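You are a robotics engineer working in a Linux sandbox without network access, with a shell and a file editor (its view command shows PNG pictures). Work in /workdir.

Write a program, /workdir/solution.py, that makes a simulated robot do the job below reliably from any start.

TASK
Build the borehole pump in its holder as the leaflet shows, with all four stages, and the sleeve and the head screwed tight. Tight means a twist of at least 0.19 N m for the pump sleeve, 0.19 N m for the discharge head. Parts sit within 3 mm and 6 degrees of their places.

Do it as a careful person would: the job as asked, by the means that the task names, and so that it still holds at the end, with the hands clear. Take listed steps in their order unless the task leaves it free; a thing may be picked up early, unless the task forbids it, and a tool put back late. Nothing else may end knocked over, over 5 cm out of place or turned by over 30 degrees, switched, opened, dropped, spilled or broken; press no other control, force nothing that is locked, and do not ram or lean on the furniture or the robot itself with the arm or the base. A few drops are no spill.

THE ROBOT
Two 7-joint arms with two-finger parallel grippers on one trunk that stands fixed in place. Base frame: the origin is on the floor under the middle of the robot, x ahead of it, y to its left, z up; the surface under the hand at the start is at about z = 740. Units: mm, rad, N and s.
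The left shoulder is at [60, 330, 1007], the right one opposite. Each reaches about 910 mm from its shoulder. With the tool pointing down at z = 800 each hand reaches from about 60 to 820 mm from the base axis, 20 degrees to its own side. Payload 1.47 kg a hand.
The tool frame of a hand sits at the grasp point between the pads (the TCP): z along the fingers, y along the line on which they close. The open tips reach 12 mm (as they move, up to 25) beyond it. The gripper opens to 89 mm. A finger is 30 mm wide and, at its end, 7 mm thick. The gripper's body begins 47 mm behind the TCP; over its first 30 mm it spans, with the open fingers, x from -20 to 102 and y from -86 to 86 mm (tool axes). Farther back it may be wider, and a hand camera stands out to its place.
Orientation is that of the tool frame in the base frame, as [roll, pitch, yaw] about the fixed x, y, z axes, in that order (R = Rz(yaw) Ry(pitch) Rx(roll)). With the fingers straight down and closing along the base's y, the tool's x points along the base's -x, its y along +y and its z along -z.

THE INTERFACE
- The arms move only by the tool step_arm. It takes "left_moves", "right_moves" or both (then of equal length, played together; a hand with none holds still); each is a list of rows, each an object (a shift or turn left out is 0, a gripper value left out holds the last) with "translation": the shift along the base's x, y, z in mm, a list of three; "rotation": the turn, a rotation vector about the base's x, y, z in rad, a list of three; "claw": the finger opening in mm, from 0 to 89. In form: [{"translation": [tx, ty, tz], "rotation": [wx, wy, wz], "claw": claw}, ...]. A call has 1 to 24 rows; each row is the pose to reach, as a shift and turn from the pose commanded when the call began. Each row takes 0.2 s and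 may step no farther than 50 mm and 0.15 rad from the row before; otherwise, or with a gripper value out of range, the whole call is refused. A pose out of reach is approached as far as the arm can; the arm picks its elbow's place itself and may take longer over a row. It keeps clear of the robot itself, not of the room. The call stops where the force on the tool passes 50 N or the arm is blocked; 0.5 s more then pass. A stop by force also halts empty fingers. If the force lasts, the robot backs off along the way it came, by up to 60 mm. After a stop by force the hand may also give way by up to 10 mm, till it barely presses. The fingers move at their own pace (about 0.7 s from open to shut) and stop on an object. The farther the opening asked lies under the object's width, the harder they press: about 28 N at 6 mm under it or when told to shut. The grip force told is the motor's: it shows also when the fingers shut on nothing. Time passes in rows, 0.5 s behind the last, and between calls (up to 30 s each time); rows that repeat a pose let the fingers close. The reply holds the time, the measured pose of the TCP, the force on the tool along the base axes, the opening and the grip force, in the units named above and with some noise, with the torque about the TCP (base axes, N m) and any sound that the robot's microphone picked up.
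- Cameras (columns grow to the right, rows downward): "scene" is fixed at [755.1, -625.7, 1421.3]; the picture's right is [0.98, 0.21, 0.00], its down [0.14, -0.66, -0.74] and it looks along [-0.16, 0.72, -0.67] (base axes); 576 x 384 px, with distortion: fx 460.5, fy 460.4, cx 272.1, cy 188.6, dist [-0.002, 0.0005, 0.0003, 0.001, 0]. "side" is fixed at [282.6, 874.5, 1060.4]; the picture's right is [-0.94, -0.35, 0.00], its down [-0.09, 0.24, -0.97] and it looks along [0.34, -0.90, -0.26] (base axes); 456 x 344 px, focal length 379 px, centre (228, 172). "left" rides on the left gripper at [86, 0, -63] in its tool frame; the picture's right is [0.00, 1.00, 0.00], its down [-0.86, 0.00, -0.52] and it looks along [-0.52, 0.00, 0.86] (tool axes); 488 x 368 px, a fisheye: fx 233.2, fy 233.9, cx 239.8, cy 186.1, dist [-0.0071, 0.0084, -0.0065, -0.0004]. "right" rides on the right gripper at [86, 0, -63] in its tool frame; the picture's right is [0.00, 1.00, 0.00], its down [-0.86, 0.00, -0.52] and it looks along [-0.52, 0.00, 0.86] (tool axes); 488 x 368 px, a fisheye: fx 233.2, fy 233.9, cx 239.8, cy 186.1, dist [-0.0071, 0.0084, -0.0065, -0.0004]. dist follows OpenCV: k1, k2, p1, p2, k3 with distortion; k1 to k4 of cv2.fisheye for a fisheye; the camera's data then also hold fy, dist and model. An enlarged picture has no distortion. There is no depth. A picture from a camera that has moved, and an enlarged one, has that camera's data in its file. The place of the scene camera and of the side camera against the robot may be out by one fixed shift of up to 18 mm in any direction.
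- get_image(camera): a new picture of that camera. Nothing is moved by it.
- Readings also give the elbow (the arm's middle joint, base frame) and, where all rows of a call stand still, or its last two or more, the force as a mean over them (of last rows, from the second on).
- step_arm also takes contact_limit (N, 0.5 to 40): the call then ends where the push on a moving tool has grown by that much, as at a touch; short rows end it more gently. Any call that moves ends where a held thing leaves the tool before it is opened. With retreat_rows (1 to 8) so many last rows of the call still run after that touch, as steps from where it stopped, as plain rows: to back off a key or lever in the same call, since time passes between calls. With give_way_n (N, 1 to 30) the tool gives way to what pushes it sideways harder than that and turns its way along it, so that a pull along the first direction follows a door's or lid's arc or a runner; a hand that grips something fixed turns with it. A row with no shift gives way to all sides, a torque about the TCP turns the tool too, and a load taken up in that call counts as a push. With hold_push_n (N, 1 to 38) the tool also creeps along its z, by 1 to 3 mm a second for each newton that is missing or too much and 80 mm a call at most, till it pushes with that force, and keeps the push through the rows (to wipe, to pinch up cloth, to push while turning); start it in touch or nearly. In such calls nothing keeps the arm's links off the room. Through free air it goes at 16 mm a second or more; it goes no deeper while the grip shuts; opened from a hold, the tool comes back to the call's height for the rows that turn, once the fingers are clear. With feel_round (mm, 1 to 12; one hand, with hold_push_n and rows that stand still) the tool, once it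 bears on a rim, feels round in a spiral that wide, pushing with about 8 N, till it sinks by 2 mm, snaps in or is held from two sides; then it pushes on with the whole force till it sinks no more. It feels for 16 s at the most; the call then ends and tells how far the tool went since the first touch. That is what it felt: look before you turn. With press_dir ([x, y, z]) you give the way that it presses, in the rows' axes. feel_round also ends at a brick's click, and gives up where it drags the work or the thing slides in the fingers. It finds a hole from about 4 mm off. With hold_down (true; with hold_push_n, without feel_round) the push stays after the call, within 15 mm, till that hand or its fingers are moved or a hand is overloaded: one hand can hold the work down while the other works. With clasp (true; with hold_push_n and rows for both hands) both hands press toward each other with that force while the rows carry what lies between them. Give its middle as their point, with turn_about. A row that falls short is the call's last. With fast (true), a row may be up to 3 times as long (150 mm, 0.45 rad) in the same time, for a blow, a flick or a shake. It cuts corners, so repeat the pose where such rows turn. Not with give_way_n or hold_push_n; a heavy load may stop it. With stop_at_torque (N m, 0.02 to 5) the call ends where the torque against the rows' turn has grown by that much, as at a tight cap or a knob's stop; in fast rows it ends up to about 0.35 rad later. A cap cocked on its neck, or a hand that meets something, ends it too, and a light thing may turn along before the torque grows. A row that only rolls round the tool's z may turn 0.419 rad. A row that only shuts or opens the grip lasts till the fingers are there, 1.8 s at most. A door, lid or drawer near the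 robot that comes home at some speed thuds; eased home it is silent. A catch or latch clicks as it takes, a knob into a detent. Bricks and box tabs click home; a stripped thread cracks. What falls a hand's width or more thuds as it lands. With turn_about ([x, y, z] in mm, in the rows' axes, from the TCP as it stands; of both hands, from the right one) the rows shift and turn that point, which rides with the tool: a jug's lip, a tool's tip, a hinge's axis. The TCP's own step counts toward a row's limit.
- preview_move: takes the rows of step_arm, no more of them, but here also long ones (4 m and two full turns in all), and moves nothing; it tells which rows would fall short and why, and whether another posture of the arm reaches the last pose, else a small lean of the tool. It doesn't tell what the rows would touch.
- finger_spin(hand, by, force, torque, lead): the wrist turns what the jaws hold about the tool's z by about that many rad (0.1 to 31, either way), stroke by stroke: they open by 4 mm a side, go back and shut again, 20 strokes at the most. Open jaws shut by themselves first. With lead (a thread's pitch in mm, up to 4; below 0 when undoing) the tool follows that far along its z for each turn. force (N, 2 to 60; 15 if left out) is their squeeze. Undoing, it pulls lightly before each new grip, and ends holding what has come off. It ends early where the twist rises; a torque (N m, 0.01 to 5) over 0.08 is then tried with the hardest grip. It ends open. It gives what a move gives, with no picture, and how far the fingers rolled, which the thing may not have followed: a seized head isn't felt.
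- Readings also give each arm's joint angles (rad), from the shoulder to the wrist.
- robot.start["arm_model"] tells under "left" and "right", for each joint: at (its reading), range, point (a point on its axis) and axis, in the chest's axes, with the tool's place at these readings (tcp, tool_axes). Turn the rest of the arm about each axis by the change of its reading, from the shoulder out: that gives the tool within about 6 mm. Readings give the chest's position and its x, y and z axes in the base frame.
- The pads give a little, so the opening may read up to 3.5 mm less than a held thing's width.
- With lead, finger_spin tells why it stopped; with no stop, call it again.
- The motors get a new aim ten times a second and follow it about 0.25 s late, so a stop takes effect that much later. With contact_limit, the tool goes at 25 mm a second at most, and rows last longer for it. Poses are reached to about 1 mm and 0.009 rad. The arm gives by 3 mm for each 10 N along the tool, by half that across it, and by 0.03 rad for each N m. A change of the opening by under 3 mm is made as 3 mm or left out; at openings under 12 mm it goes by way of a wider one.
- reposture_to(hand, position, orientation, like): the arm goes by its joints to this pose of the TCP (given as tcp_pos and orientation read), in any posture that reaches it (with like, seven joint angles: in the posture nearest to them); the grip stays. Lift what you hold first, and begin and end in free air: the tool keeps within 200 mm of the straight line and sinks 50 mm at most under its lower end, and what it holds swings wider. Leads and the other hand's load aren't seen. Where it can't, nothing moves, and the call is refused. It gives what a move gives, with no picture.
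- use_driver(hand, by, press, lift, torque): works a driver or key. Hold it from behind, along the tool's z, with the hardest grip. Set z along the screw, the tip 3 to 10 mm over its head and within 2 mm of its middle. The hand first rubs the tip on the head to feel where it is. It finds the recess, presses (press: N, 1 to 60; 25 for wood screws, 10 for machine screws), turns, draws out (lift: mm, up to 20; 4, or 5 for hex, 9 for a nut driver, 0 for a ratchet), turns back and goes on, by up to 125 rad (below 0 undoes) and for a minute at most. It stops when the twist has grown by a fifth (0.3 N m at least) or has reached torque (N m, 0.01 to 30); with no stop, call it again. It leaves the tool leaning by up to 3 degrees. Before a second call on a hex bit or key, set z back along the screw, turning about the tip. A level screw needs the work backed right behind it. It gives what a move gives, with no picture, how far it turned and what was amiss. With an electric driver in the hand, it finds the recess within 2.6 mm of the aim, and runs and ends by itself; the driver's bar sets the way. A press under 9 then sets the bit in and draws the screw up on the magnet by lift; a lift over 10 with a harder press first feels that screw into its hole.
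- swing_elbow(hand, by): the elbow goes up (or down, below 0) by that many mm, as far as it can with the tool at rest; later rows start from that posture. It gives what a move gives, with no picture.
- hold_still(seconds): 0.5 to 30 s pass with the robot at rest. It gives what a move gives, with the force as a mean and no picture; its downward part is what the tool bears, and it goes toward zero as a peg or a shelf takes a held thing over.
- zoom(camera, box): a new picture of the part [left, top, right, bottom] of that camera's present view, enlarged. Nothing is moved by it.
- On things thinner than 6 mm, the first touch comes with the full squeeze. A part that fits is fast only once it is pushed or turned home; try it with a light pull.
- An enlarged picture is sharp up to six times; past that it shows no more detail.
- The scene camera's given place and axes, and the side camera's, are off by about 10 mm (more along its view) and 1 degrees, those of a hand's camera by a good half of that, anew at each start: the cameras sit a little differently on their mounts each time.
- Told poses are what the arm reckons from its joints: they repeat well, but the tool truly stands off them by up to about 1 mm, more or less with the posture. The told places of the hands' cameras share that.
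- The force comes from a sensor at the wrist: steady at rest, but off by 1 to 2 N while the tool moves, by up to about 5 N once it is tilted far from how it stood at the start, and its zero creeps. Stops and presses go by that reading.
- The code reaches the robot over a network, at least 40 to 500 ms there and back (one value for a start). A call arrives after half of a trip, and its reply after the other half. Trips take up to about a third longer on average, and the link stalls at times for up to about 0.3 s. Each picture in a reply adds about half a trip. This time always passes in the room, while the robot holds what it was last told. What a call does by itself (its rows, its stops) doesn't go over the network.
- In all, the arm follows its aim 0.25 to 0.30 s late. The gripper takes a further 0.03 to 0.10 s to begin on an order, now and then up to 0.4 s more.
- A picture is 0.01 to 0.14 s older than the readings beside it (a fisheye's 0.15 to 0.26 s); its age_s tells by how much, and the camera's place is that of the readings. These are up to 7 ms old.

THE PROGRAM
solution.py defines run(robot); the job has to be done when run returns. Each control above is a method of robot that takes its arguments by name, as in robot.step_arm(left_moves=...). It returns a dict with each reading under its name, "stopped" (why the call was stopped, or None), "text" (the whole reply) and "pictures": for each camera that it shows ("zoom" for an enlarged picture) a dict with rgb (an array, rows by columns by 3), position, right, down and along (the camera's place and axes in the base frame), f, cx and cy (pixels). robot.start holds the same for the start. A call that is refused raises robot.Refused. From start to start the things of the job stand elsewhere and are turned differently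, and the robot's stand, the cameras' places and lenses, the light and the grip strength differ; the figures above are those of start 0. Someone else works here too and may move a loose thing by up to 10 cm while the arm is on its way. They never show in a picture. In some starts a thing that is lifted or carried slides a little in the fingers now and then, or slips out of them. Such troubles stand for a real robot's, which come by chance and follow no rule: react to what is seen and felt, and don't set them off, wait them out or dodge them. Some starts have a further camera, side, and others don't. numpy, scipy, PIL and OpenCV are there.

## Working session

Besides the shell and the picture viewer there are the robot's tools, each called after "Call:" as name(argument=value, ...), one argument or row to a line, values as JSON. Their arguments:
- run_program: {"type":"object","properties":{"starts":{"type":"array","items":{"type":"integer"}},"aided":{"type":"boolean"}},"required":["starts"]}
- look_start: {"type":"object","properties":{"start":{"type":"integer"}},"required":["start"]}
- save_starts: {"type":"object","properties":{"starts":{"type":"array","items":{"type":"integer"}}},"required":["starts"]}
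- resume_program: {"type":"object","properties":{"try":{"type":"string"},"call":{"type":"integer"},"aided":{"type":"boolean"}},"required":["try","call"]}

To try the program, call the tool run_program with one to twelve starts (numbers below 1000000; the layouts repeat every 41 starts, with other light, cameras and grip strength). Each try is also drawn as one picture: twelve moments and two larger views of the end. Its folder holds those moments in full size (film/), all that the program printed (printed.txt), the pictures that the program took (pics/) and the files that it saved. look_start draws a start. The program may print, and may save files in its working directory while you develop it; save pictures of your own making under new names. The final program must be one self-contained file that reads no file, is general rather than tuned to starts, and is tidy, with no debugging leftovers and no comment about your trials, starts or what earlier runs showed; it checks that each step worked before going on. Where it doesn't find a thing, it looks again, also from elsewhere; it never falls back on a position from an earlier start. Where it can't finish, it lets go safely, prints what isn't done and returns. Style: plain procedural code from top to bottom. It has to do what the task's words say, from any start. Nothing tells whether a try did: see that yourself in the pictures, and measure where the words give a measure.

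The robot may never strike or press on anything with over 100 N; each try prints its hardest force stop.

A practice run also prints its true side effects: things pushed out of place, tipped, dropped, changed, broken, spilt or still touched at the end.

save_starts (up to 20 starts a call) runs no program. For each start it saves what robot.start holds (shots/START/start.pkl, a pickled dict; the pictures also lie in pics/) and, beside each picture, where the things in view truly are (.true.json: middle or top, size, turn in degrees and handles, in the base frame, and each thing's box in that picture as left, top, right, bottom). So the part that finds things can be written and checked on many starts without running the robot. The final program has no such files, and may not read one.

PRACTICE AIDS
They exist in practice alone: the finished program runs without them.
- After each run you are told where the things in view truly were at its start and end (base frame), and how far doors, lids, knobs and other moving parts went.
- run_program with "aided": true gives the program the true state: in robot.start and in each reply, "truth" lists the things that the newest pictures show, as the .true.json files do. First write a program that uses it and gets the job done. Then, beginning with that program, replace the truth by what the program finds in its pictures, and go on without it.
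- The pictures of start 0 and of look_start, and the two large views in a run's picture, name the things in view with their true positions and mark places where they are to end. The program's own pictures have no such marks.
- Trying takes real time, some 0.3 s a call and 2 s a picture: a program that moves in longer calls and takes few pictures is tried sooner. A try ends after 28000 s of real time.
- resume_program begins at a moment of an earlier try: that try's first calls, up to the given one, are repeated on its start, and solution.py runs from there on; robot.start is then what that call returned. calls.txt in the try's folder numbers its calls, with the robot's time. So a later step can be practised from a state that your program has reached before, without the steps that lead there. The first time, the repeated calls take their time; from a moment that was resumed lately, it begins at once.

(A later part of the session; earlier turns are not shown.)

```bash
cd /workdir && cat src/a_head.py src/b_shape.py src/c_arm.py
```

```text
"""Builds the borehole pump in its holder, in the order of the leaflet. Units: mm, rad, N.

The hand cameras find the holder and the parts by laying the parts' outlines on the pictures. Each part is
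then gripped, sighted together with the pump, lowered by touch and looked at on its seat. A part that has
been moved, has slipped or has fallen over is looked for anew and stood up.
"""
from itertools import product
from types import SimpleNamespace

import cv2
import numpy as np
from scipy.optimize import least_squares
from scipy.spatial.transform import Rotation

# ---------------------------------------------------------------- the robot

HANDS = ('left', 'right')
SIDE = {'left': 1, 'right': -1}
OTHER = {'left': 'right', 'right': 'left'}
TABLE = 740.0
WRIST = 247.0  # from the TCP back to the wrist
PALM = 43.5  # how far behind the TCP a thing may reach between the fingers
UP = np.array([0.0, 0.0, 1.0])
DOWN = np.diag([-1.0, 1.0, -1.0])
CAMERA_PLACE = np.array([86.0, 0.0, -63.0])
CAMERA_AXES = np.array([[0, 1, 0], [-0.855, 0, -0.5186], [-0.5186, 0, 0.855]]).T

# A chart is a plan of the table: the size of its cells, its corner, and its columns (x) and rows (y).
CELL = 2.0
CHART_CORNER = np.array([236.0, -660.0])
CHART_SIZE = (362, 720)

# ---------------------------------------------------------------- the pump

# The leaflet's order, with the height of each part's foot over the table once it is in place.
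STEPS = [('body', 8), ('screen', 18), ('impeller', 54), ('diffuser', 54), ('impeller', 74), ('diffuser', 74),
         ('impeller', 94), ('diffuser', 94), ('impeller', 114), ('diffuser', 114), ('spider', 134),
         ('bush', 134), ('seat', 150), ('poppet', 161), ('sleeve', 42), ('head', 170)]
# How far short of its seat a part may stop and yet be guided home when it is let go.
SLACK = {'body': 4, 'impeller': 14, 'diffuser': 14, 'bush': 10, 'seat': 7, 'poppet': 4, 'head': 2}
HEAVY = ('body', 'sleeve', 'head')
LATE = ('spider', 'bush', 'seat', 'poppet', 'sleeve', 'head')
SHAFT_TIP = 154  # its height over the table
# How far over its seat a threaded part rests before it is screwed down; the pitch; the twist asked (N m).
THREAD = {'sleeve': 5.0, 'head': 4.0}
PITCH = 1.5
TIGHT = 0.19

# Sections of the parts: (radius, height) corners, counter-clockwise. A third entry marks a corner
# that shows as an edge from every side.
SECTION = {
    'body': [(0, 0), (28.5, 0), (28.5, 8), (29, 8), (29, 9.8, 1), (25.3, 10), (25.3, 13), (15, 13), (15, 33.3),
             (25.3, 33.3), (25.3, 44.5), (23.8, 46, 1), (5.5, 46), (5.5, 123), (4, 126), (4, 144), (2, 146), (0, 146)],
    'screen': [(26.2, 0, 1), (28.9, 0, 1), (28.9, 24, 1), (26.2, 24, 1)],
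    'impeller': [(5.6, 0, 1), (19.9, 0, 1), (19.9, 9, 1), (11.8, 9.8, 1), (11.8, 2), (8.5, 2), (8.5, 18.3),
                 (7.8, 19), (5.6, 19, 1)],
    'diffuser': [(21, 1), (22, 0, 1), (24.8, 0, 1), (25.3, 0.5), (25.3, 19), (24.3, 20), (22.3, 20), (22.3, 15),
                 (11, 15), (11, 20), (9, 20, 1), (9, 12, 1), (21, 12)],
    'spider': [(7.3, 1), (8.3, 0), (11.5, 0), (11.5, 6), (21, 6), (21, 0), (24.3, 0), (25.3, 1), (25.3, 15),
               (24.3, 16), (21, 16), (21, 10), (11.5, 10), (11.5, 16), (8.3, 16), (7.3, 15)],
    'bush': [(4.3, 0, 1), (6, 0), (7, 1), (7, 16), (8.9, 16), (8.9, 23.2), (8.1, 24, 1), (4.3, 24, 1)],
    'seat': [(9.6, 1.5), (11, 0, 1), (24.8, 0, 1), (25.3, 0.5), (25.3, 17), (24.4, 18), (14.5, 18.2, 1),
             (12.5, 18.2, 1), (9.6, 15.3)],
    'poppet': [(0, 0), (7.5, 0), (9, 1.5), (9, 7.5), (15, 7.5), (15, 11), (13, 12.3), (6, 12.3), (6, 27),
               (5, 28), (0, 28)],
    'sleeve': [(26.2, 0, 1), (28.9, 0, 1), (28.9, 136, 1), (26.2, 136, 1)],
    'head': [(18, 0, 1), (24, 0), (25.5, 1.5), (25.5, 8.2), (28.9, 8.2), (28.9, 21.5), (26.5, 24, 1),
             (21.3, 24), (21.3, 43), (20.5, 44), (14.3, 44, 1), (12.9, 42.6, 1), (12.9, 22), (18, 22)],
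}
# Rims that show from above, as (radius, height).
RIMS = {'body': [(24.5, 46), (28.7, 4)], 'screen': [(27.5, 24)], 'impeller': [(19.9, 9)], 'diffuser': [(24.8, 19)],
        'spider': [(24.8, 15)], 'bush': [(8.7, 23)], 'seat': [(25, 17)], 'poppet': [(15, 10)],
        'sleeve': [(27.5, 136)], 'head': [(28.5, 22)]}
# How the parts are told apart: a ring on the top (radius, height); the ranges of that ring's red, blue
# and brightness against the table, and of the middle's unevenness.
LOOKS = {
    'body': ((15, 46), (-0.06, 0.05), (-0.07, 0.07), (-0.4, 0.9), (0.17, 9)),
    'screen': ((27.5, 24), (-0.06, 0.05), (-0.07, 0.07), (-0.4, 0.9), (0, 0.07)),
    'impeller': ((16, 9.4), (-0.04, 0.07), (-0.16, -0.04), (0.3, 0.8), (0, 9)),
    'diffuser': ((17, 17), (-0.5, -0.12), (0.13, 0.4), (-0.5, 0.1), (0, 9)),
    'spider': ((16, 12), (-0.05, 0.1), (-0.1, 0.05), (-2.5, -0.6), (0, 9)),
    'bush': ((6.8, 24), (-0.05, 0.28), (-0.8, -0.1), (-0.5, 0.8), (0, 9)),
    'seat': ((20, 18), (-0.7, -0.28), (-0.55, -0.28), (-0.2, 0.4), (0, 9)),
    'poppet': ((9, 12.3), (0.08, 0.22), (-1.3, -0.7), (0.0, 0.5), (0, 9)),
    'head': ((25, 24), (0.05, 0.32), (-1.0, -0.25), (-0.6, 0.7), (0, 9)),
}

# Where a standing part is gripped: its width there, the finger tips' height, and the lowest they may come.
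GRIP = {'body': (10, 80, 50), 'screen': (57.5, 14, 2), 'impeller': (40, 1.5, 1.5), 'diffuser': (50, 10, 2),
        'spider': (50, 6, 2), 'bush': (17.7, 16, 2), 'seat': (50.4, 8, 2), 'poppet': (12, 16, 13.5),
        'sleeve': (58, 107, 2), 'head': (57, 11, 2)}
# Grips on a standing part: the hand's tilt, and how far the part sits off the pads' middle.
UPRIGHT_GRIPS = [(0, 0), (0.26, 0), (-0.26, 0), (0.44, 0), (-0.44, 0), (0.62, 0), (0, 9), (0, -9), (0.85, 0)]
# For a part that does not stand: where it can be gripped (height, width), and its axis' tilt when it lies.
BANDS = {'body': [(62, 10), (75, 10)], 'screen': [(12, 57.5)], 'impeller': [(4.5, 40)], 'diffuser': [(10, 50)],
         'spider': [(8, 50)], 'bush': [(20, 17.7), (17.5, 17.7)], 'seat': [(9, 50.4)],
         'poppet': [(21, 12), (9.3, 30)], 'sleeve': [(40, 58), (68, 58), (96, 58)], 'head': [(15, 57)]}
LYING = dict.fromkeys(SECTION, np.pi / 2) | {'body': 1.69, 'bush': 1.45, 'poppet': 0.84}

S = SimpleNamespace()  # what is known of the robot and the table; see begin()


class Trouble(Exception):
    """A step went wrong; the text tells how."""


# ---------------------------------------------------------------- arms

def call(name, **args):
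    """Runs one of the robot's controls, keeps its readings and notices a part that is lost."""
    reply = getattr(S.robot, name)(**args)
    if 'left_tcp_pos' in reply:
        S.now = reply
    if S.held and S.now[S.held.hand + '_grip_width'] < S.held.width - 4.5:
        S.loose, S.held = (S.held.hand, carried()), None
        raise Trouble(f'the {S.loose[1].kind} slipped out of the fingers')
    return reply


def pose(hand):
    """The place and the axes of a hand's tool."""
    return (np.array(S.now[hand + '_tcp_pos']),
            Rotation.from_euler('xyz', S.now[hand + '_orientation']).as_matrix())


def turn(vector):
    return Rotation.from_rotvec(vector).as_matrix()


def heading(yaw):
    return np.array([np.cos(yaw), np.sin(yaw), 0.0])


def aim(yaw, tilt=0.0, roll=0.0):
    """Tool axes. The camera looks toward yaw; a tilt lifts the camera, a roll lifts one finger."""
    return turn([0, 0, yaw]) @ turn([roll, 0, 0]) @ turn([0, tilt, 0]) @ DOWN


def shoulder(hand):
    return S.chest + S.arms[hand]['point'][0]


def bearing(hand, place):
    """The way from a hand's shoulder to a place, as a yaw."""
    way = np.asarray(place)[:2] - shoulder(hand)[:2]
    return np.arctan2(way[1], way[0])


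def chain(hand, joints):
    """Tool poses, joint axes and points on them for rows of joint angles."""
    arm = S.arms[hand]
    rot, shift = np.tile(np.eye(3), (len(joints), 1, 1)), np.tile(S.chest, (len(joints), 1))
    axes, points = [], []
    for k in range(7):
        axes.append(rot @ arm['axis'][k])
        points.append(rot @ arm['point'][k] + shift)
        step = turn(axes[k] * (joints[:, k, None] - arm['at'][k]))
        rot = step @ rot
        shift = np.einsum('nij,nj->ni', step, shift - points[k]) + points[k]
    return (rot @ arm['tcp'] + shift, rot @ np.transpose(arm['tool_axes']),
            np.stack(axes, 1), np.stack(points, 1))


def posture(hand, places, rots):
    """Elbow-up joint angles for tool poses, and how strained each is (infinite: out of reach)."""
    places, rots = np.reshape(places, (-1, 3)), np.reshape(rots, (-1, 3, 3))
    wrist = places - WRIST * rots[:, :, 2] - shoulder(hand)
    toward = np.arctan2(wrist[:, 1], wrist[:, 0])
    joints = np.tile([0, 0.3, 0, 1.5, 0, 1.2, 0], (len(places), 1))
    joints[:, 0] = -SIDE[hand] * toward
    yaw = np.arctan2(-rots[:, 0, 1], rots[:, 1, 1])
    joints[:, 6] = SIDE[hand] * ((yaw - toward) % (2 * np.pi) - np.pi)
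    free = [0, 1, 3, 4, 5, 6]
    for _ in range(25):
        tcp, rot, axes, points = chain(hand, joints)
        miss = np.hstack([(places - tcp) / 300,
                          Rotation.from_matrix(rots @ rot.transpose(0, 2, 1)).as_rotvec()])
        jac = np.concatenate([np.cross(axes, tcp[:, None] - points) / 300, axes], 2)[:, free]
        step = np.linalg.solve(jac @ jac.transpose(0, 2, 1) + 0.002 * np.eye(6),
                               jac @ miss[..., None])[..., 0]
        joints[:, free] += step / np.maximum(1, np.abs(step).max(1, keepdims=True) / 0.4)
    low, high = np.transpose(S.arms[hand]['range'])
    margin = np.minimum(joints - low, high - joints).min(1)
    strain = (np.maximum(0, 0.95 - joints[:, 3]) * 4 + np.maximum(0, 0.5 - joints[:, 5]) * 3
              + np.maximum(0, np.abs(joints[:, 6]) - 1.8) + np.maximum(0, np.abs(joints[:, 4]) - 1))
    reached = (np.linalg.norm(miss, axis=1) < 0.005) & (margin > 0.3) & (joints[:, 3] > 0.42)
    return joints, np.where(reached, strain, np.inf)


def line(hand, place, rot=None, claw=None, touch=None):
    """Moves the tool straight to a pose. Returns True if the move was stopped on the way."""
    for _ in range(4):
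        here, now = pose(hand)
        shift = np.asarray(place) - here
        spin = Rotation.from_matrix((now if rot is None else rot) @ now.T).as_rotvec()
        count = int(max(np.linalg.norm(shift) / (5 if touch else 40), np.linalg.norm(spin) / 0.12)) + 1
        rows = [{'translation': (shift * i / count).tolist(), 'rotation': (spin * i / count).tolist()}
                for i in range(1, min(count, 23) + 1)]
        if claw is not None:
            rows = [dict(row, claw=float(claw)) for row in rows]
        limit = {'contact_limit': touch} if touch else {}
        if call('step_arm', **{hand + '_moves': rows + rows[-1:]}, **limit)['stopped']:
            return True
        if count <= 23:
            break
    return False


def arrived(hand, place, within=3.0):
    return np.linalg.norm(pose(hand)[0] - place) < within


def fingers(hand, opening):
    """Moves the fingers and returns the opening at which they end."""
    call('step_arm', **{hand + '_moves': [{'claw': float(np.clip(opening, 0, 89))}] * 2})
    return S.now[hand + '_grip_width']


def hull(hand):
    """Points on the hand and on what it holds, in the tool's axes."""
    points = gripper(S.now[hand + '_grip_width'])
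    if S.held and S.held.hand == hand:
        points = np.vstack([points, skin(S.held)])
    return points


def over(hand, place, rot):
    """The point at travel height over a place, drawn in to where the arm has room, and its posture."""
    shape = hull(hand) @ rot.T
    points = shoulder(hand) + np.linspace(1, 0.6, 11)[:, None] * (place - shoulder(hand))
    points[:, 2] = max(max(stack_top(), TABLE + 150) + 50 - shape[:, 2].min(), place[2])
    joints, strain = posture(hand, points, [rot] * 11)
    clear = room(np.linspace(place, points, 6)[2:, :, None] + shape).min((0, 2))
    best = np.argmin(np.clip(strain, 0.3, 9) + 0.1 * np.arange(11) + np.maximum(20 - clear, 0))
    return points[best], joints[best]


def swing(hand, place, rot, splits=3):
    """Goes by the joints to over a place, by way of poses between where the hand would sag too near."""
    top, joints = over(hand, place, rot)
    tcps, rots = chain(hand, np.linspace(S.now[hand + '_joint angles'], joints, 13))[:2]
    clear = room(tcps[:, None] + hull(hand) @ rots.transpose(0, 2, 1)).min(1)
    if clear.min() >= min(30, clear[0] - 3, clear[-1] - 3) or splits == 0:
        try:
            call('reposture_to', hand=hand, position=top.tolist(), like=joints.tolist(),
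                 orientation=Rotation.from_matrix(rot).as_euler('xyz').tolist())
            return True
        except S.robot.Refused:
            if splits == 0:
                return False
    return swing(hand, (tcps[0] + top) / 2, rots[6], splits - 1) and swing(hand, place, rot, splits - 1)


def travel(hand, place, rot, claw=None):
    """Takes the tool up, across and down to a pose in free air; the other arm makes way."""
    if not np.allclose(place, parking(hand)):
        park(OTHER[hand])
    top = over(hand, *pose(hand))[0]
    if top[2] > pose(hand)[0][2] + 5:
        line(hand, top)
    if swing(hand, place, rot) and (claw is not None or not arrived(hand, place)):
        line(hand, place, rot, claw)
    if not arrived(hand, place, 5):
        S.barred[hand].append(place - WRIST * rot[:, 2])
        raise Trouble(f'the {hand} hand does not reach its aim')


def parking(hand):
    return shoulder(hand) + [280, 130 * SIDE[hand], 30]


def park(hand):
    if not arrived(hand, parking(hand), 10):
        travel(hand, parking(hand), aim(np.pi))
```

```bash
cd /workdir && cat src/g_plan.py src/h_hold.py
```

```text
# ---------------------------------------------------------------- choosing poses

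def tip(opening):
    """How far the finger tips reach beyond the TCP."""
    return np.sqrt(55 ** 2 - (opening / 2 - 9.03) ** 2) - 30.04


def gripper(opening):
    """Points on the hand, in the tool's axes."""
    points = [(x, side * (opening / 2 + out), tip(opening) - back) for x in (-15, -5, 5, 15) for side in (1, -1)
              for out, back in ((0, 0), (7, 0), (13, 10), (14, 25), (20, 43), (31, 60), (42, 76))]
    points += [(x, y, -47) for x in (-22, 0, 22) for y in range(-52, 53, 13)]
    points += [(x, 0, -47) for x in range(-16, 105, 8)]
    points += [(x, y, z) for x in (-35, 35) for y in range(-52, 53, 13) for z in (-60, -90)]
    points += [(x, y, z) for x in range(44, 105, 15) for y in (-14, 0, 14) for z in (-56, -88)]
    points += [(-57, y, z) for y in (-17, 0, 17) for z in (-92, -115, -135)]
    return np.vstack([points] + [ring(48, z) for z in (-120, -170, -220, -270)])


def room(points, ignored=()):
    """How far points are from everything known on the table."""
    things = [other for other in [S.holder, S.leaflet] + S.stack + S.parts if other]
    return np.min([gap(other, points) for other in things if not any(other is part for part in ignored)]
                  + [np.full(points.shape[:-1], 999)], 0)


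def effort(hand, places, rots, opening, ignored=(), back=80):
    """What it costs to bring the tool to these poses along its own axis (infinite: it cannot)."""
    places, rots = np.reshape(places, (-1, 3)), np.reshape(rots, (-1, 3, 3))
    cost, openings = np.zeros(len(places)), np.broadcast_to(opening, len(places))
    for way in sorted({back, 0}, reverse=True):
        joints, strain = posture(hand, places - way * rots[:, :, 2], rots)
        elbows, wrists = chain(hand, joints)[3][:, 3:5].transpose(1, 0, 2)
        clear = room(np.linspace(wrists, elbows, 8)).min(0)
        cost = np.maximum(cost, strain + np.where(clear < 70, np.inf, np.maximum(110 - clear, 0) / 15))
    robot = np.vstack([np.linspace(shoulder(OTHER[hand]), parking(OTHER[hand]), 4), S.chest - [60, 0, 0]])
    near = np.linalg.norm((np.stack([wrists, places])[:, :, None] - robot)[..., :2], axis=-1).min((0, 2))
    cost += np.maximum(330 - near, 0) / 25
    for spot in S.barred[hand]:
        cost += 5 * (np.linalg.norm((places - WRIST * rots[:, :, 2] - spot)[:, :2], axis=1) < 70)
    for i in np.flatnonzero(np.isfinite(cost)):
        points = places[i] + gripper(openings[i]) @ rots[i].T
        clear = room(np.vstack([points - way * rots[i][:, 2] for way in (0, back / 4, back / 2, back)]), ignored).min()
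        cost[i] += max(0, 14 - clear) ** 2 / 40 if clear > 1.5 and points[:, 2].min() > TABLE + 0.5 else np.inf
    return cost


def view_from(target, sides, slopes, distance, radius):
    """Looks at a target from the easiest of these sides; a slope is the angle from straight above."""
    options = []
    for hand, slope in product(HANDS, slopes):
        out, poses = bearing(hand, target), []
        for side in sides:
            ray = np.sin(slope) * heading(side) + np.cos(slope) * UP
            if room(target + np.arange(40, distance, 10)[:, None] * ray, S.parts).min() < 15:
                continue
            for lean in (0, 0.3, 0.6, 0.9):
                for yaw in np.pi + np.arange(-4, 5) * 0.5:
                    rot = turn(lean * heading(out - np.pi / 2)) @ aim(out + yaw)
                    off = np.linalg.norm(ray - rot @ [np.sin(0.4), 0, -np.cos(0.4)])
                    if off < 0.4:
                        poses.append((target + distance * ray - rot @ CAMERA_PLACE, rot, off + lean / 3))
        if poses:
            places, rots, costs = zip(*poses)
            costs = effort(hand, places, rots, 89, back=0) + costs + 0.3 * arrived(hand, parking(hand), 10)
            best = costs.argmin()
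            options.append((costs[best] + 4 * abs(slope - slopes[0]), hand, places[best], rots[best]))
    cost, hand, place, rot = min(options, key=lambda option: option[0], default=[np.inf] * 4)
    if not np.isfinite(cost):
        return None
    travel(hand, place, rot, 89)
    return look(hand, target, radius)


def free_spots():
    """Places on the table with room round them that the arm next to the pump reaches, the roomiest first."""
    spots = np.array([(x, y, TABLE) for x in range(390, 661, 30) for y in range(-330, 451, 30)], float)
    spots = spots[np.linalg.norm((spots - shoulder(nearer_hand(S.holder.place)))[:, :2], axis=1) < 620]
    clear = np.minimum(room(spots + 8 * UP), room(spots + 50 * UP))
    return spots[np.argsort(-np.minimum(clear, 140), kind='stable')[:40:2]]


# ---------------------------------------------------------------- looking round

def sweep(nudge=0.0):
    """Pictures of the whole table, by hand."""
    views = {hand: [] for hand in HANDS}
    for hand, rows in (('left', (440, 190)), ('right', (-320, -60))):
        for y, columns in zip(rows, ((0, 1), (1, 0))):
            for far in columns:
                target, rot = np.array([460 + 275 * far, y + nudge, TABLE]), aim(np.pi, 0.52 * far)
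                travel(hand, viewpoint(target, rot, 0.28, 390), rot)
                views[hand].append(look(hand, target, 215))
    return views


def calibrate(hand):
    """Learns how the hand's camera sits from four views of the holder."""
    target, out = S.holder.place + 8 * UP, bearing(hand, S.holder.place)
    views = []
    fingers(hand, 89)
    for yaw, slant, distance in ((1.7, 0.55, 305), (np.pi, 0.55, 300), (np.pi, 0.05, 400), (-1.7, 0.55, 305)):
        rot = turn(0.3 * heading(out - np.pi / 2)) @ aim(out + yaw)
        travel(hand, viewpoint(target, rot, slant, distance), rot)
        views.append(look(hand, target, 105))
    fingers(hand, 50)
    tcp, rot = pose(hand)
    mount, holder, matches = fit_mount(views, S.holder, look(hand, tcp + 12 * rot[:, 2], 52), finger_edges(tcp, rot))
    note('mount', hand, mount * [1, 1, 1, 100, 100, 100], holder.place, np.array(matches))
    if np.mean(matches[:-1]) < 0.6 or matches[-1] < 0.55:
        raise Trouble('the holder is not seen clearly')
    S.mount[hand], S.holder = mount, holder


def get_bearings():
    """Finds the holder, the leaflet and the parts, and sets the cameras right."""
    for nudge in (0, 60, -60):
        views = sweep(nudge)
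        S.holder = find_holder(views['left'] + views['right'])
        try:
            if S.holder is None:
                raise Trouble('the holder is not found')
            calibrate('right')
            calibrate('left')
        except Trouble as trouble:
            print(trouble)
            continue
        views = [corrected(view, S.mount[hand]) for hand in HANDS for view in views[hand]]
        S.leaflet = find_leaflet(views)
        S.parts = find_parts(views, missing())
        if missing():
            take_stock()
        return
    raise Trouble('the holder is not found')


def missing():
    """The kinds of the parts that are neither built in nor known on the table."""
    kinds = [kind for kind, _ in STEPS[len(S.stack):]]
    for part in S.parts:
        kinds.remove(part.kind)
    return kinds


def nearer_hand(place):
    return min(HANDS, key=lambda hand: np.linalg.norm(place - shoulder(hand)))


def side_views(target, slopes, distance, radius):
    """Views of a target from its left and from its right, as far as the arms reach."""
    out = bearing(nearer_hand(target), target)
    views = [view_from(target, out + side * np.array([1.3, 1.8, 2.3, 2.7]), slopes, distance, radius)
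             for side in (1, -1)]
    return [view for view in views if view]


def study(kind, middle, lift=0):
    """The part of this kind near a point, however it lies about lift over the table; None if there is none."""
    views = side_views(middle, (0.6, 0.35), 290, 130 if kind in ('body', 'sleeve') else 75)
    views = [dict(view, edges=view['edges'] * without(view, [S.leaflet])['free']) for view in views]
    return fit_pose(kind, middle, views, lift) if views else None


def still_there(part, views):
    """False if views show the part's place and the part is not on it."""
    scores = [result[0] for result in [likeness(part, view, 4) for view in views] if result]
    return max(scores, default=1) > 0.3


def take_stock(place=None):
    """Brings the list of parts up to date: round a place and then, while one is missing, all over the table."""
    for nudge in (0, 40, -40)[place is None:]:
        if nudge:
            views = sum(sweep(nudge).values(), [])
        else:
            target = np.array([*place[:2], TABLE])
            sides = bearing(nearer_hand(target), target) + np.arange(12) * np.pi / 6
            views = [view for view in [view_from(target, sides, (0, 0.25, 0.5), 370, 190)] if view]
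        open_views = [without(view, S.stack) for view in views]
        S.parts = [part for part in S.parts if still_there(part, open_views)]
        note('missing', nudge, missing())
        S.arrow_read &= 'sleeve' not in missing()
        for kind in dict.fromkeys(missing() if views else []):
            for middle in strays(views, kind)[:missing().count(kind) + 1]:
                if kind in missing() and room(middle) > 0:
                    S.parts += [part for part in [study(kind, middle)] if part and room(middle_of(part)) > 0]
        if not missing():
            return


def search(kind):
    """The parts of a kind; if none is known, the table is looked over anew."""
    if not any(part.kind == kind for part in S.parts):
        take_stock()
    parts = [part for part in S.parts if part.kind == kind]
    if not parts:
        raise Trouble(f'the {kind} is not found')
    return parts


def find_anew(part):
    """Forgets where a part was thought to be, and looks round for it."""
    S.parts = [other for other in S.parts if other is not part]
    take_stock(middle_of(part))


def confirm(part, view):
    """Fits a part on the table to a close view; if it is not there, looks round for it."""
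    points, tangents = edges_of(part, view)
    offsets = shifts(9, 0.6)
    matches = edge_match(view, points + offsets[:, None], tangents)
    middle, lying = middle_of(part), abs(part.rot[2, 2]) < 0.9

    def moved(numbers):
        rot = turn([0, 0, numbers[2] * lying])
        return rot, middle - rot @ middle + [*numbers[:2], 0]

    def sights(numbers):
        rot, shift = moved(numbers)
        return [(view, points @ rot.T + shift, tangents @ rot.T)]
    numbers = refine(sights, offsets[matches.argmax()], [1, 1, 0.03], (2.5, 1.5, 0.8, 0.5)[1 - lying:])
    note('locate', part.kind, matches.max(), edge_match(*sights(numbers)[0]), numbers)
    if edge_match(*sights(numbers)[0]) < 0.38:
        find_anew(part)
        raise Trouble(f'the {part.kind} is no longer where it was')
    rot, shift = moved(numbers)
    part.place, part.rot = rot @ part.place + shift, rot @ part.rot


def mark_scores(part, view, groups, yaws):
    """How well the near ones of the part's marks, groups of lines, lie on the picture's edges at each turn."""
    scores, shares = np.zeros(len(yaws)), np.linspace(0.1, 0.9, 10)[:, None, None]
    for (i, yaw), group in product(enumerate(yaws), groups):
        lines = np.array(group) @ (part.rot @ turn([0, 0, yaw])).T
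        near = lines.sum(1)[:, :2] @ (view['eye'] - part.place)[:2] > 0
        starts, ways = lines[near, 0], lines[near, 1] - lines[near, 0]
        scores[i] += edge_match(view, part.place + starts + shares * ways, ways / 20).mean()
    note('yaw', part.kind, np.degrees(yaws[scores.argmax()]), scores.max(), np.median(scores))
    return scores + np.roll(scores, 1) + np.roll(scores, -1)


def read_turn(body):
    """Looks at the body and turns its axes: x along the flats of its foot, toward a corner of its shaft."""
    shaft = [[5.77 * heading(k * np.pi / 3) + z * UP for z in (52, 122)] for k in range(6)]
    ribs = [[23.6 * heading((k + 0.5) * np.pi / 2 + side) + z * UP for z in (13, 30)]
            for k in range(4) for side in (-0.106, 0.106)]
    flats = [[(-18, y, 0), (18, y, 0)] for y in (-22, 22)]
    flats += [[(x, y, 0), (x, y, 8)] for x in (-18.1, 18.1) for y in (-22, 22)]
    yaws, scores = np.arange(0, np.pi, 0.02), []
    for view in side_views(body.place + 45 * UP, (0.85, 0.6), 270, 80):
        confirm(body, view)
        scores.append(mark_scores(body, view, (shaft, ribs, flats), yaws))
    if not scores:
        raise Trouble('the body is out of reach')
    body.rot = body.rot @ turn([0, 0, yaws[sum(scores).argmax()]])


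def bore_turn(hand, impeller):
    """The impeller's axes, from a close view of its hexagon bore: x toward a corner of it."""
    top = impeller.place + 19 * impeller.rot[:, 2]
    view = look(hand, top, 20)
    normals = np.repeat([heading((k + 0.5) * np.pi / 3) for k in range(6)], 9, 0)
    tangents = np.cross(UP, normals)
    points = 5.3 * normals + np.tile(np.linspace(-2.4, 2.4, 9), 6)[:, None] * tangents

    def sights(numbers):
        rot = impeller.rot @ turn([0, 0, numbers[2]])
        return [(view, top + [*numbers[:2], 0] + points @ rot.T, tangents @ rot.T)]
    offsets = shifts(3, 0.2)
    matches, yaw = max([(edge_match(view, sight[1] + offsets[:, None], sight[2]), yaw)
                        for yaw in np.arange(0, np.pi / 3, 0.04) for sight in sights([0, 0, yaw])],
                       key=lambda found: found[0].max())
    numbers = refine(sights, [*offsets[matches.argmax(), :2], yaw], [0.5, 0.5, 0.05], (0.3, 0.2))
    note('bore', matches.max(), offsets[matches.argmax()], np.degrees(yaw), numbers[:2], np.degrees(numbers[2]))
    note_bore(view, impeller, numbers)
    return impeller.rot @ turn([0, 0, numbers[2]])


# ---------------------------------------------------------------- picking up and putting down

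def carried():
    """The held part, where it is now."""
    tcp, rot = pose(S.held.hand)
    return thing(S.held.kind, tcp + rot @ S.held.place, rot @ S.held.rot)


def tool_for(place, rot):
    """The pose of the tool that brings the held part to this pose."""
    tool = rot @ S.held.rot.T
    return place - tool @ S.held.place, tool


def upright_grip(part, yaw, tilt, aside=0):
    """The tool's pose for a part that stands; aside moves the part across the pads."""
    width, height, lowest = GRIP[part.kind]
    aside = aside - 15 * np.sin(tilt)
    height = max(height, lowest + 15 * abs(np.sin(tilt)) + aside * np.sin(tilt))
    rot = aim(yaw, tilt)
    return part.place + height * UP - rot @ [aside, 0, tip(width)], rot


def yaw_of(rot):
    """The yaw that aim() takes for these tool axes."""
    return np.arctan2(-rot[0, 1], rot[1, 1])


def plan_upright(parts, seat=None):
    """The cost, hand, part and pose of the easiest grip on one of these standing parts.

    With a seat, the way over the pump counts too: a lowered camera sights the part too flatly, and only
    a tilted hand gets the screen down past the shaft. Parts near the pump go first."""
    options = [(np.inf, None, parts[0], None)]
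    liked, weight = (0.85, 6) if seat is not None and parts[0].kind == 'screen' else (0, 2.5)
    grips = [(tilt, aside) for tilt, aside in UPRIGHT_GRIPS if tilt >= 0 or seat is None]
    for (tilt, aside), part, hand in product(grips, parts, HANDS):
        nearness = max(130 - np.linalg.norm(part.place - S.holder.place), 0)
        cost = weight * abs(tilt - liked) + abs(aside) / 4 - nearness / 30
        if cost > min(option[0] for option in options) or np.linalg.norm(part.place - shoulder(hand)) > 950:
            continue
        yaws = yaw_of(part.rot) + np.arange(0, 6.28, np.pi / 3 if part.kind == 'body' else np.pi / 12)
        poses = [upright_grip(part, yaw, tilt, aside) for yaw in yaws]
        costs = effort(hand, *zip(*poses), GRIP[part.kind][0] + 14, [part])
        if seat is not None and np.isfinite(costs.min()):
            above = thing(part.kind, [*S.holder.place[:2], max(seat, stack_top() + 10)])
            there = posture(hand, *zip(*[upright_grip(above, yaw, tilt) for yaw in np.arange(12) * np.pi / 6]))[1]
            cost += min(2 * np.maximum(there, np.roll(there, 1)).min(), 4)
        options.append((cost + costs.min(), hand, part, poses[costs.argmin()]))
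    note('plan', min(options, key=lambda option: option[0])[:2])
    return min(options, key=lambda option: option[0])


def close_on(hand, part, place, width):
    """Shuts the fingers on a part of this width, if the tool is at its place, and lifts it."""
    gripped = arrived(hand, place, 2.5) and fingers(hand, width - 8)
    note('grip', part.kind, gripped, pose(hand)[0] - place, np.degrees(np.arccos(min(1, -pose(hand)[1][2, 2]))))
    if abs(gripped - width + 0.5) > 2.6:
        fingers(hand, width + 14)
        line(hand, pose(hand)[0] - 80 * pose(hand)[1][:, 2])
        find_anew(part)
        raise Trouble(f'the {part.kind} was not gripped')
    tcp, rot = pose(hand)
    S.held = thing(part.kind, (part.place - tcp) @ rot, rot.T @ part.rot)
    S.held.hand, S.held.width = hand, gripped
    S.parts = [other for other in S.parts if other is not part]
    if not near_axis(part, 20):
        line(hand, tcp + 60 * UP)
    elif line(hand, tcp + max(60, stack_top() + 20 - part.place[2]) * UP, touch=8 if part.kind in HEAVY else 2.5):
        line(hand, tcp)
        S.loose = hand, let_go()
        draw_back(hand)
        raise Trouble(f'the {part.kind} is caught on the pump')


def take(hand, part, grip, width):
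    """Looks at the part from near by, grips it and lifts it."""
    offset, axes = (grip[0] - part.place) @ part.rot, part.rot.T @ grip[1]
    travel(hand, grip[0] - 80 * grip[1][:, 2], grip[1], width + 14)
    radius, size = corners(part.kind).max(0)
    confirm(part, look(hand, part.place + part.rot[:, 2] * size / 2, max(size / 2 + 20, radius + 45)))
    place, rot = part.place + part.rot @ offset, part.rot @ axes
    line(hand, place - 45 * rot[:, 2], rot)
    if not line(hand, place, rot, touch=8) and not arrived(hand, place, 1.5):
        line(hand, place, rot, touch=8)
    close_on(hand, part, place, width)


def sight_held(view, doubt):
    """Corrects the held part's place between the fingers from a view of it."""
    tcp, tool = pose(S.held.hand)
    points, tangents = edges_of(carried(), view)
    points, tangents = (points - tcp) @ tool, tangents @ tool
    rays = points[:, None] + np.linspace(0.02, 0.8, 40)[:, None] * (CAMERA_PLACE - points[:, None])
    behind = ((np.abs(rays[..., 0]) < 16) & (rays[..., 2] < tip(S.held.width) + 1)
              & (np.abs(np.abs(rays[..., 1]) - S.held.width / 2 - 7) < 7.5)).any(1)
    shown = ~behind & (sample(view['free'], project(view, tcp + points @ tool.T)) > 0)
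    points, tangents = points[shown], tangents[shown]

    def sights(numbers):
        rot = tool @ turn([0, numbers[3], 0])
        return [(view, points @ rot.T + tcp + tool @ numbers[:3], tangents @ rot.T)]
    offsets = np.array([(x, y, z) for x, z, _ in shifts(9, 1) for y in (-1, 0, 1)])
    slid = [(edge_match(view, sight[1] + (offsets @ tool.T)[:, None], sight[2]), pitch)
            for pitch in np.arange(-0.3, 0.31, 0.06) for sight in sights([0, 0, 0, pitch])]
    matches, pitch = max(slid, key=lambda found: found[0].max())
    free = refine(sights, [*offsets[matches.argmax()], pitch], [1, 1, 1, 0.05], (1.0, 0.6, 0.4))
    level = np.c_[np.linalg.svd(tool[2:])[2][1:].T]
    flat = refine(lambda numbers: sights([*(level @ numbers), 0]), [0, 0], [1, 1], (1.5, 0.8, 0.4))
    flat = np.append(level @ flat, 0)
    scores = [edge_match(*sights(numbers)[0]) for numbers in (flat, free)]
    note('held', S.held.kind, flat, free, np.array(scores))
    slid = doubt or np.linalg.norm((free - flat) * [1, 1, 1, 40]) > 4.5
    numbers = free if slid and scores[1] > scores[0] + 0.06 else flat
    if max(scores) < 0.4:
        raise Trouble(f'the {S.held.kind} sits askew in the fingers')
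    rot = turn([0, numbers[3], 0])
    S.held.place, S.held.rot = rot @ S.held.place + numbers[:3], rot @ S.held.rot
    note_truth(carried())


def let_go():
    """Opens the fingers a little; returns the part as it was left."""
    hand, part, width = S.held.hand, carried(), S.held.width
    S.held = None
    fingers(hand, width + 11)
    return part


def draw_back(hand, way=80):
    tcp, rot = pose(hand)
    line(hand, tcp - way * rot[:, 2])


def put_down(rot, next_grip=None):
    """Sets the held part on a free place, leaning as these axes do, and opens the fingers round it.

    The place suits a further grip as well, if one is given in the part's axes."""
    hand, kind = S.held.hand, S.held.kind
    goals = [resting(kind, spot, turn([0, 0, yaw]) @ rot) for spot in free_spots() for yaw in np.arange(8) * np.pi / 4]
    costs = np.array([0.005 * i if room(skin(goal)).min() > 15 else np.inf for i, goal in enumerate(goals)])
    for offset, axes in [tool_for(np.zeros(3), np.eye(3))] + [next_grip] * bool(next_grip):
        places = np.array([goal.place + goal.rot @ offset + 11 * UP for goal in goals])
        costs += effort(hand, places, [goal.rot @ axes for goal in goals], S.held.width + 14)
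    note('put', kind, costs.min(), goals[costs.argmin()].place)
    if not np.isfinite(costs.min()):
        raise Trouble(f'there is no free place for the {kind}')
    goal = goals[costs.argmin()]
    travel(hand, *tool_for(goal.place + 60 * UP, goal.rot))
    line(hand, *tool_for(goal.place - 45 * UP, goal.rot), touch=5)
    S.parts.append(resting(kind, middle_of(let_go()), goal.rot))
    return S.parts[-1]


def set_aside(rot=np.eye(3)):
    """Leaves the held part on a free place, standing unless other axes are given."""
    hand = S.held.hand
    part = put_down(rot)
    draw_back(hand)
    return part
```

```bash
cd /workdir && cat src/j_build.py src/k_begin.py src/z_main.py src/l_notes.py
```

```text
# ---------------------------------------------------------------- building

def stack_top():
    return max([TABLE + 16] + [part.place[2] + corners(part.kind)[:, 1].max() for part in S.stack])


def near_axis(part, within):
    """Whether a part's foot is this near the pump's axis."""
    return np.linalg.norm((part.place - S.holder.place)[:2]) < within


def shift_in(view, points, tangents, step):
    """The level shift that lays these edges best on the picture, and how well they match there."""
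    offsets = shifts(4, step)
    start = offsets[edge_match(view, points + offsets[:, None], tangents).argmax()]
    shift = refine(lambda numbers: [(view, points + [*numbers, 0], tangents)], start[:2], [1, 1],
                   (1.6 * step, 1.2 * step))
    return shift, edge_match(view, points + [*shift, 0], tangents)


def sight_axis(hand, view):
    """Where this hand has to bring the next part. The shaft's tip tells that best while it is in sight."""
    tips, built = S.tips[hand], [part.kind for part in S.stack]
    if 'body' in built and 'seat' not in built:
        shift, match = shift_in(view, S.holder.place + ring(2, SHAFT_TIP), np.cross(UP, ring(1, 0)), 0.25)
        note('axis', 'tip', shift, match)
        if match < 0.2:
            raise Trouble('the shaft is not seen')
        if match > 0.8:
            tips.append(S.holder.place[:2] + shift)
        if tips:
            return tips[-1]
    top = [part for part in [S.holder] + S.stack if part.kind not in ('screen', 'sleeve')][-1]
    shift, match = shift_in(view, *edges_of(top, view), 0.5)
    note('axis', top.kind, shift, match, np.mean(tips, 0) - top.place[:2] if tips else None)
    if match < 0.4:
        raise Trouble(f'the {top.kind} is not seen in its place')
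    seen = top.place[:2] + shift
    return (seen + np.mean(tips, 0)) / 2 if tips and top.kind == 'poppet' else seen


def easiest_turn(seat, height, turns):
    """Which of these turns of the held part the arm brings over the pump and down with most ease."""
    poses = [tool_for(S.holder.place * [1, 1, 0] + z * UP, rot) for rot in turns
             for z in (height, max(seat, height - 110))]
    costs = posture(S.held.hand, *zip(*poses))[1]
    costs[[room(tcp + gripper(60) @ tool.T, [S.holder] + S.stack).min() < 5 for tcp, tool in poses]] = np.inf
    costs = costs.reshape(-1, 2).max(1)
    costs = costs + [0.1 * abs((yaw_of(tool) - bearing(S.held.hand, S.holder.place)) % (2 * np.pi) - np.pi)
                     for _, tool in poses[::2]]
    return turns[costs.argmin()] if costs.min() < 1.6 else None


def insert(seat):
    """Lowers the held part onto its seat, or down the shaft as far as the palm allows.

    Returns False if the arm cannot get there with this grip."""
    hand, kind = S.held.hand, S.held.kind
    period = {'body': np.pi, 'impeller': np.pi / 3}.get(kind, np.pi / 12)
    turns = [S.holder.rot @ turn([0, 0, np.pi / 2 + yaw]) for yaw in np.arange(0, 6.28, period)]
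    height = max(stack_top(), TABLE + SHAFT_TIP) + 10
    for attempt in range(4):
        rot = easiest_turn(seat, height, turns)
        if rot is None:
            return False
        beside = S.holder.place + 70 * heading(yaw_of(tool_for(S.holder.place, rot)[1]))
        beside[2] = height
        if attempt == 0:
            travel(hand, *tool_for(beside, rot))
        else:
            line(hand, *tool_for(beside, rot))
        top = np.array([*S.holder.place[:2], min(seat, stack_top())])
        view = look(hand, (beside + 10 * UP + top) / 2, 100)
        sight_held(view, attempt > 0)
        if kind == 'impeller':
            S.held.rot = pose(hand)[1].T @ bore_turn(hand, carried())
            rot = min(turns, key=lambda option: np.abs(option - carried().rot).sum())
        axis = sight_axis(hand, view)
        tcp, tool = tool_for(np.append(axis, stack_top() + 10), rot)
        if kind == 'body':
            line(hand, *tool_for(np.append(axis, height), rot))
        line(hand, tcp, tool)
        if np.abs(pose(hand)[0] - tcp)[:2].max() > 0.55:
            line(hand, tcp, tool)
        goal = tool_for(np.append(axis, seat), rot)[0]
        if S.stack:
            behind = (goal - np.append(axis, TABLE + SHAFT_TIP)) @ tool[:, 2]
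            goal[2] += max(behind - PALM, 0) / -tool[2, 2]
        line(hand, goal + 0.5 * UP, tool, touch=6)
        short = pose(hand)[0][2] - goal[2]
        note('lower', kind, bool(S.now['stopped']), short, pose(hand)[0] - goal, S.now[hand + '_wrist_force'])
        if short < SLACK.get(kind, 3):
            return True
        line(hand, tcp, tool)
    raise Trouble(f'the {kind} does not go onto its seat')


def height_on_pump(hand, kind, seat):
    """How far over its seat a part is seen on the pump; None if it is not seen there."""
    part = thing(kind, [*S.holder.place[:2], seat])
    top = part.place + UP * min(corners(kind)[:, 1].max(), 46 if kind == 'body' else 999)
    place = viewpoint(top, pose(hand)[1], 0.5, 180)
    place[2] = max(place[2], stack_top() + 35, top[2] + 50)
    park(OTHER[hand])
    line(hand, place, claw=70)
    view = look(hand, top + 15 * UP, 70)
    points, tangents = edges_of(part, view)
    heights, offsets = np.arange(-3, 100.0), shifts(2.25, 0.75)
    matches = edge_match(view, points + (heights[:, None, None] * UP + offsets)[:, :, None], tangents).max(1)
    note_yaws(kind)
    note('seated', kind, heights[matches.argmax()], matches.max(), matches[np.abs(heights) < 3].max(), matches[np.abs(heights) > 8].max())
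    if matches[heights <= 3].max() > max(0.8 if kind == 'poppet' else 0.42, matches.max() - 0.1):
        return 0
    return heights[matches.argmax()] if matches.max() > 0.5 and kind != 'poppet' else None


def seated(kind, seat):
    """Finds out where the part went that last left the fingers. Returns True if it is on its seat."""
    (hand, part), S.loose = S.loose, None
    if part.kind == kind and near_axis(part, 40):
        height = height_on_pump(hand, kind, seat)
        found = thing(kind, [*S.holder.place[:2], seat + (15 if height is None else height)])
        if height is None:
            found = study(kind, middle_of(found), found.place[2] - TABLE)
        if found and near_axis(found, 15) and found.place[2] > seat - 3:
            if upright(found) and found.place[2] < seat + 3 and near_axis(found, 3):
                return True
            S.parts.append(found)
            move_away(found)
            return False
    take_stock(part.place)
    return False


def screw_tight(kind, seat):
    """Screws down the part that rests on its thread. One that binds early or does not catch is lifted off."""
    hand = nearer_hand(S.holder.place)
    part = thing(kind, [*np.mean(S.tips[hand] or [S.holder.place[:2]], 0), seat + THREAD[kind]])
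    S.loose = hand, part
    place, rot = upright_grip(part, bearing(hand, part.place) + np.pi, 0)
    travel(hand, place + 45 * UP, rot, GRIP[kind][0] + 11)
    line(hand, place, rot, touch=10)
    if not arrived(hand, place, 4):
        raise Trouble(f'the fingers do not get round the {kind}')
    S.loose, turned = None, 0
    for _ in range(3):
        reply = call('finger_spin', hand=hand, by=14, force=20, torque=2 * TIGHT, lead=PITCH)
        turned += abs(reply['fingers rolled'])
        note('spin', kind, reply['fingers rolled'], reply['stopped'], pose(hand)[0] - place)
        if 'rose to the torque' in str(reply['stopped']):
            if turned > 12:
                draw_back(hand, 45)
                return
            call('finger_spin', hand=hand, by=-turned - 2, force=40, lead=-PITCH)
            break
    part.place[:2] = pose(hand)[0][:2]
    close_on(hand, part, pose(hand)[0], GRIP[kind][0])
    raise Trouble(f'the {kind} does not come tight')


def move_away(part):
    """Moves a loose part to where it has room. Returns False if no grip is to be had on it."""
    if part.kind == 'sleeve' and not S.arrow_read:
        read_arrow(part)
    if not upright(part):
        return stand_up(part)
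    cost, hand, _, grip = plan_upright([part])
    if np.isfinite(cost):
        take(hand, part, grip, GRIP[part.kind][0])
        set_aside()
    return np.isfinite(cost)


def make_room(part):
    """Moves a part to where it has room, or else the nearest of its neighbours that can be gripped."""
    others = [other for other in S.parts if other is not part and gap(other, skin(part)).min() < 60]
    others.sort(key=lambda other: gap(other, skin(part)).min())
    if not any(move_away(other) for other in [part] + others):
        find_anew(part)
        raise Trouble(f'there is no way to grip the {part.kind}')


def clear_holder():
    """Moves late parts away from the holder, where the growing pump would bar the way to them."""
    for part in list(S.parts):
        if part.kind in LATE and near_axis(part, 78) and upright(part):
            move_away(part)


def bring(kind, seat):
    """Takes a part of this kind onto its seat and lets go of it there."""
    for _ in range(6):
        parts = sorted(search(kind), key=upright, reverse=True)
        if kind == 'sleeve' and not S.arrow_read:
            read_arrow(parts[0])
        if not upright(parts[0]):
            make_room(parts[0])
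            continue
        if kind == 'sleeve' and not S.arrow_read:
            raise Trouble('the arrow on the sleeve is not seen')
        if kind == 'body':
            read_turn(parts[0])
        cost, hand, part, grip = plan_upright(list(filter(upright, parts)), seat)
        if not np.isfinite(cost):
            make_room(part)
            continue
        take(hand, part, grip, GRIP[kind][0])
        if insert(seat):
            S.loose = hand, let_go()
            draw_back(hand, 60)
            return
        set_aside()
    raise Trouble(f'the {kind} cannot be brought over the pump')


def free_hand():
    """Puts down what a hand still holds, upright if the grip allows it."""
    if S.held:
        find_anew(set_aside(np.eye(3) if carried().rot[2, 2] > 0.9 else carried().rot))


def build_in(kind, seat):
    """Does one step of the leaflet, and starts it again where something goes wrong."""
    for _ in range(6):
        try:
            note_state()
            free_hand()
            if not S.loose:
                if not S.stack:
                    clear_holder()
                bring(kind, seat + THREAD.get(kind, 0))
            if not seated(kind, seat + THREAD.get(kind, 0)):
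                continue
            if kind in THREAD:
                screw_tight(kind, seat)
                if height_on_pump(nearer_hand(S.holder.place), kind, seat) != 0:
                    break
            S.stack.append(thing(kind, [*S.holder.place[:2], seat]))
            return
        except (Trouble, S.robot.Refused) as trouble:
            note('TROUBLE', trouble)
            print(f'Trying again: {trouble}.')
    raise Trouble(f'the {kind} could not be built in')


def begin(robot):
    """Sets up what is known at the start."""
    S.robot, S.now = robot, robot.start
    S.arms, S.lens = robot.start['arm_model'], robot.start['pictures']
    S.chest = np.array(robot.start['chest position'])
    S.mount = {hand: np.zeros(6) for hand in HANDS}  # how each camera sits off its told pose
    S.tips = {hand: [] for hand in HANDS}  # where each hand has seen the shaft's tip
    S.barred = {hand: [] for hand in HANDS}  # wrist places that an arm did not reach
    S.holder = S.leaflet = None
    S.parts, S.stack = [], []  # the parts on the table, and those built in
    S.held = None  # the part in a hand, in that tool's axes
    S.loose = None  # a hand and the part that left it and has not been seen since
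    S.arrow_read = False


def run(robot):
    begin(robot)
    try:
        get_bearings()
        for kind, seat in STEPS:
            build_in(kind, TABLE + seat)
        print('The pump is built, with the sleeve and the head screwed tight.')
    except (Trouble, robot.Refused) as trouble:
        print(f'Stopped: {trouble}. Not done:', ', '.join(kind for kind, _ in STEPS[len(S.stack):]))
    for clear_up in (free_hand, lambda: park('left'), lambda: park('right')):
        try:
            clear_up()
        except (Trouble, robot.Refused) as trouble:
            print(f'While clearing up: {trouble}.')


def note(*args):
    np.set_printoptions(precision=2, suppress=True, linewidth=200, legacy='1.25')
    with open('notes.txt', 'a') as f:
        print(int(S.now['clock']), *[round(float(a), 2) if isinstance(a, (float, np.floating)) else a for a in args], file=f)


def traced(robot, name, args):
    hand = args.get('hand') or args.get('camera') or ('left' if 'left_moves' in args else 'right')
    try:
        reply = getattr(robot, name)(**args)
    except S.robot.Refused as refusal:
        note('REFUSED', name, hand, args.get('position'), str(refusal)[:300])
        raise
    S.seen = reply
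    S.count = getattr(S, 'count', 0) + 1
    if 'left_tcp_pos' in reply and name != 'zoom':
        known = ('clock', 'left_', 'right_', 'chest')
        extra = [l for l in reply['text'].splitlines() if not l.startswith(known)]
        with open('trace.txt', 'a') as f:
            print(S.count, reply['clock'], name[:4], hand[0], reply[hand + '_tcp_pos'], reply[hand + '_orientation'], reply[hand + '_grip_width'],
                  reply[hand + '_wrist_force'], reply[hand + '_joint angles'], extra, file=f)
    return reply


def note_truth(part):
    names = {'body': 'inlet body', 'bush': 'shaft bush', 'seat': 'valve seat'}
    things = [t for t in S.seen.get('truth') or [] if names.get(part.kind, part.kind) in t['name']]
    if things:
        middle = part.place + part.rot[:, 2] * corners(part.kind)[:, 1].max() / 2
        t = min(things, key=lambda t: np.linalg.norm(t['centre'] - middle))
        tool = pose(S.held.hand)[1]
        error = (middle - t['centre']) @ turn([0, 0, yaw_of(tool)])
        note('TRUTH', part.kind, error, 'tilt', t.get('tilt'), np.degrees(np.arccos(min(1, part.rot[2, 2]))),
             'yaw', (np.degrees(np.arctan2(part.rot[1, 0], part.rot[0, 0])) - t['yaw'] + 30) % 60 - 30)


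def note_bore(view, part, numbers):
    import pickle
    things = true_things('impeller')
    if things:
        t = min(things, key=lambda t: np.linalg.norm(t['centre'] - middle_of(part)))
        rot = part.rot @ turn([0, 0, numbers[2]])
        note('BORE error', (np.degrees(np.arctan2(rot[1, 0], rot[0, 0])) - t['yaw'] + 30) % 60 - 30, t['yaw'])
        keep = {k: v for k, v in view.items() if k not in ('edges', 'free')}
        pickle.dump((dict(keep, rgb=np.float16(view['rgb'])), part, t), open(f'bore_{S.count}.pkl', 'wb'))


def note_yaws(kind):
    note('YAWS', kind, [(t['kind'][:3], int(t['centre'][2]), round((t['yaw'] + 60) % 60 - 30, 1)) for t in true_things()
                        if t['kind'] in ('body', 'impeller') and np.linalg.norm((t['centre'] - S.holder.place)[:2]) < 10])


def true_things(kind=None):
    names = {'inlet body':'body','inlet screen':'screen','stage impeller':'impeller','stage diffuser':'diffuser','bearing spider':'spider','flanged shaft bush':'bush','valve seat':'seat','valve poppet':'poppet','pump sleeve':'sleeve','discharge head':'head'}
    return [dict(t, kind=names[t['name']]) for t in S.seen.get('truth') or [] if t['name'] in names and kind in (None, names[t['name']])]


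KEPT = ('mount', 'holder', 'leaflet', 'stack', 'parts', 'held', 'tips', 'loose', 'arrow_read', 'count', 'arms', 'lens')


def note_state():
    import pickle
    pickle.dump({key: getattr(S, key) for key in KEPT}, open(f'state_{S.count}.pkl', 'wb'))


class Tracer:
    def __init__(self, robot):
        self.robot, self.Refused = robot, robot.Refused

    def __getattr__(self, name):
        return lambda **args: traced(self.robot, name, args)


plain_begin, plain_bearings, plain_build = begin, get_bearings, build_in


def begin(robot):
    import pickle
    if robot.start['clock'] > 0:
        saved = pickle.load(open('/workdir/tmp/state.pkl', 'rb'))
        robot.start.update(arm_model=saved['arms'], pictures=saved['lens'])
    plain_begin(robot)
    S.robot = Tracer(robot)
    S.lens = {hand: dict(S.lens[hand], rgb=np.zeros((368, 488, 0))) for hand in HANDS}
    if robot.start['clock'] > 0:
        vars(S).update(saved)


def get_bearings():
    if S.holder is None:
        plain_bearings()
        note([(p.kind, round(getattr(p, 'score', 0), 2)) for p in S.parts])


def build_in(kind, seat):
    if not any(part.kind == kind and part.place[2] == seat for part in S.stack):
        plain_build(kind, seat)
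```

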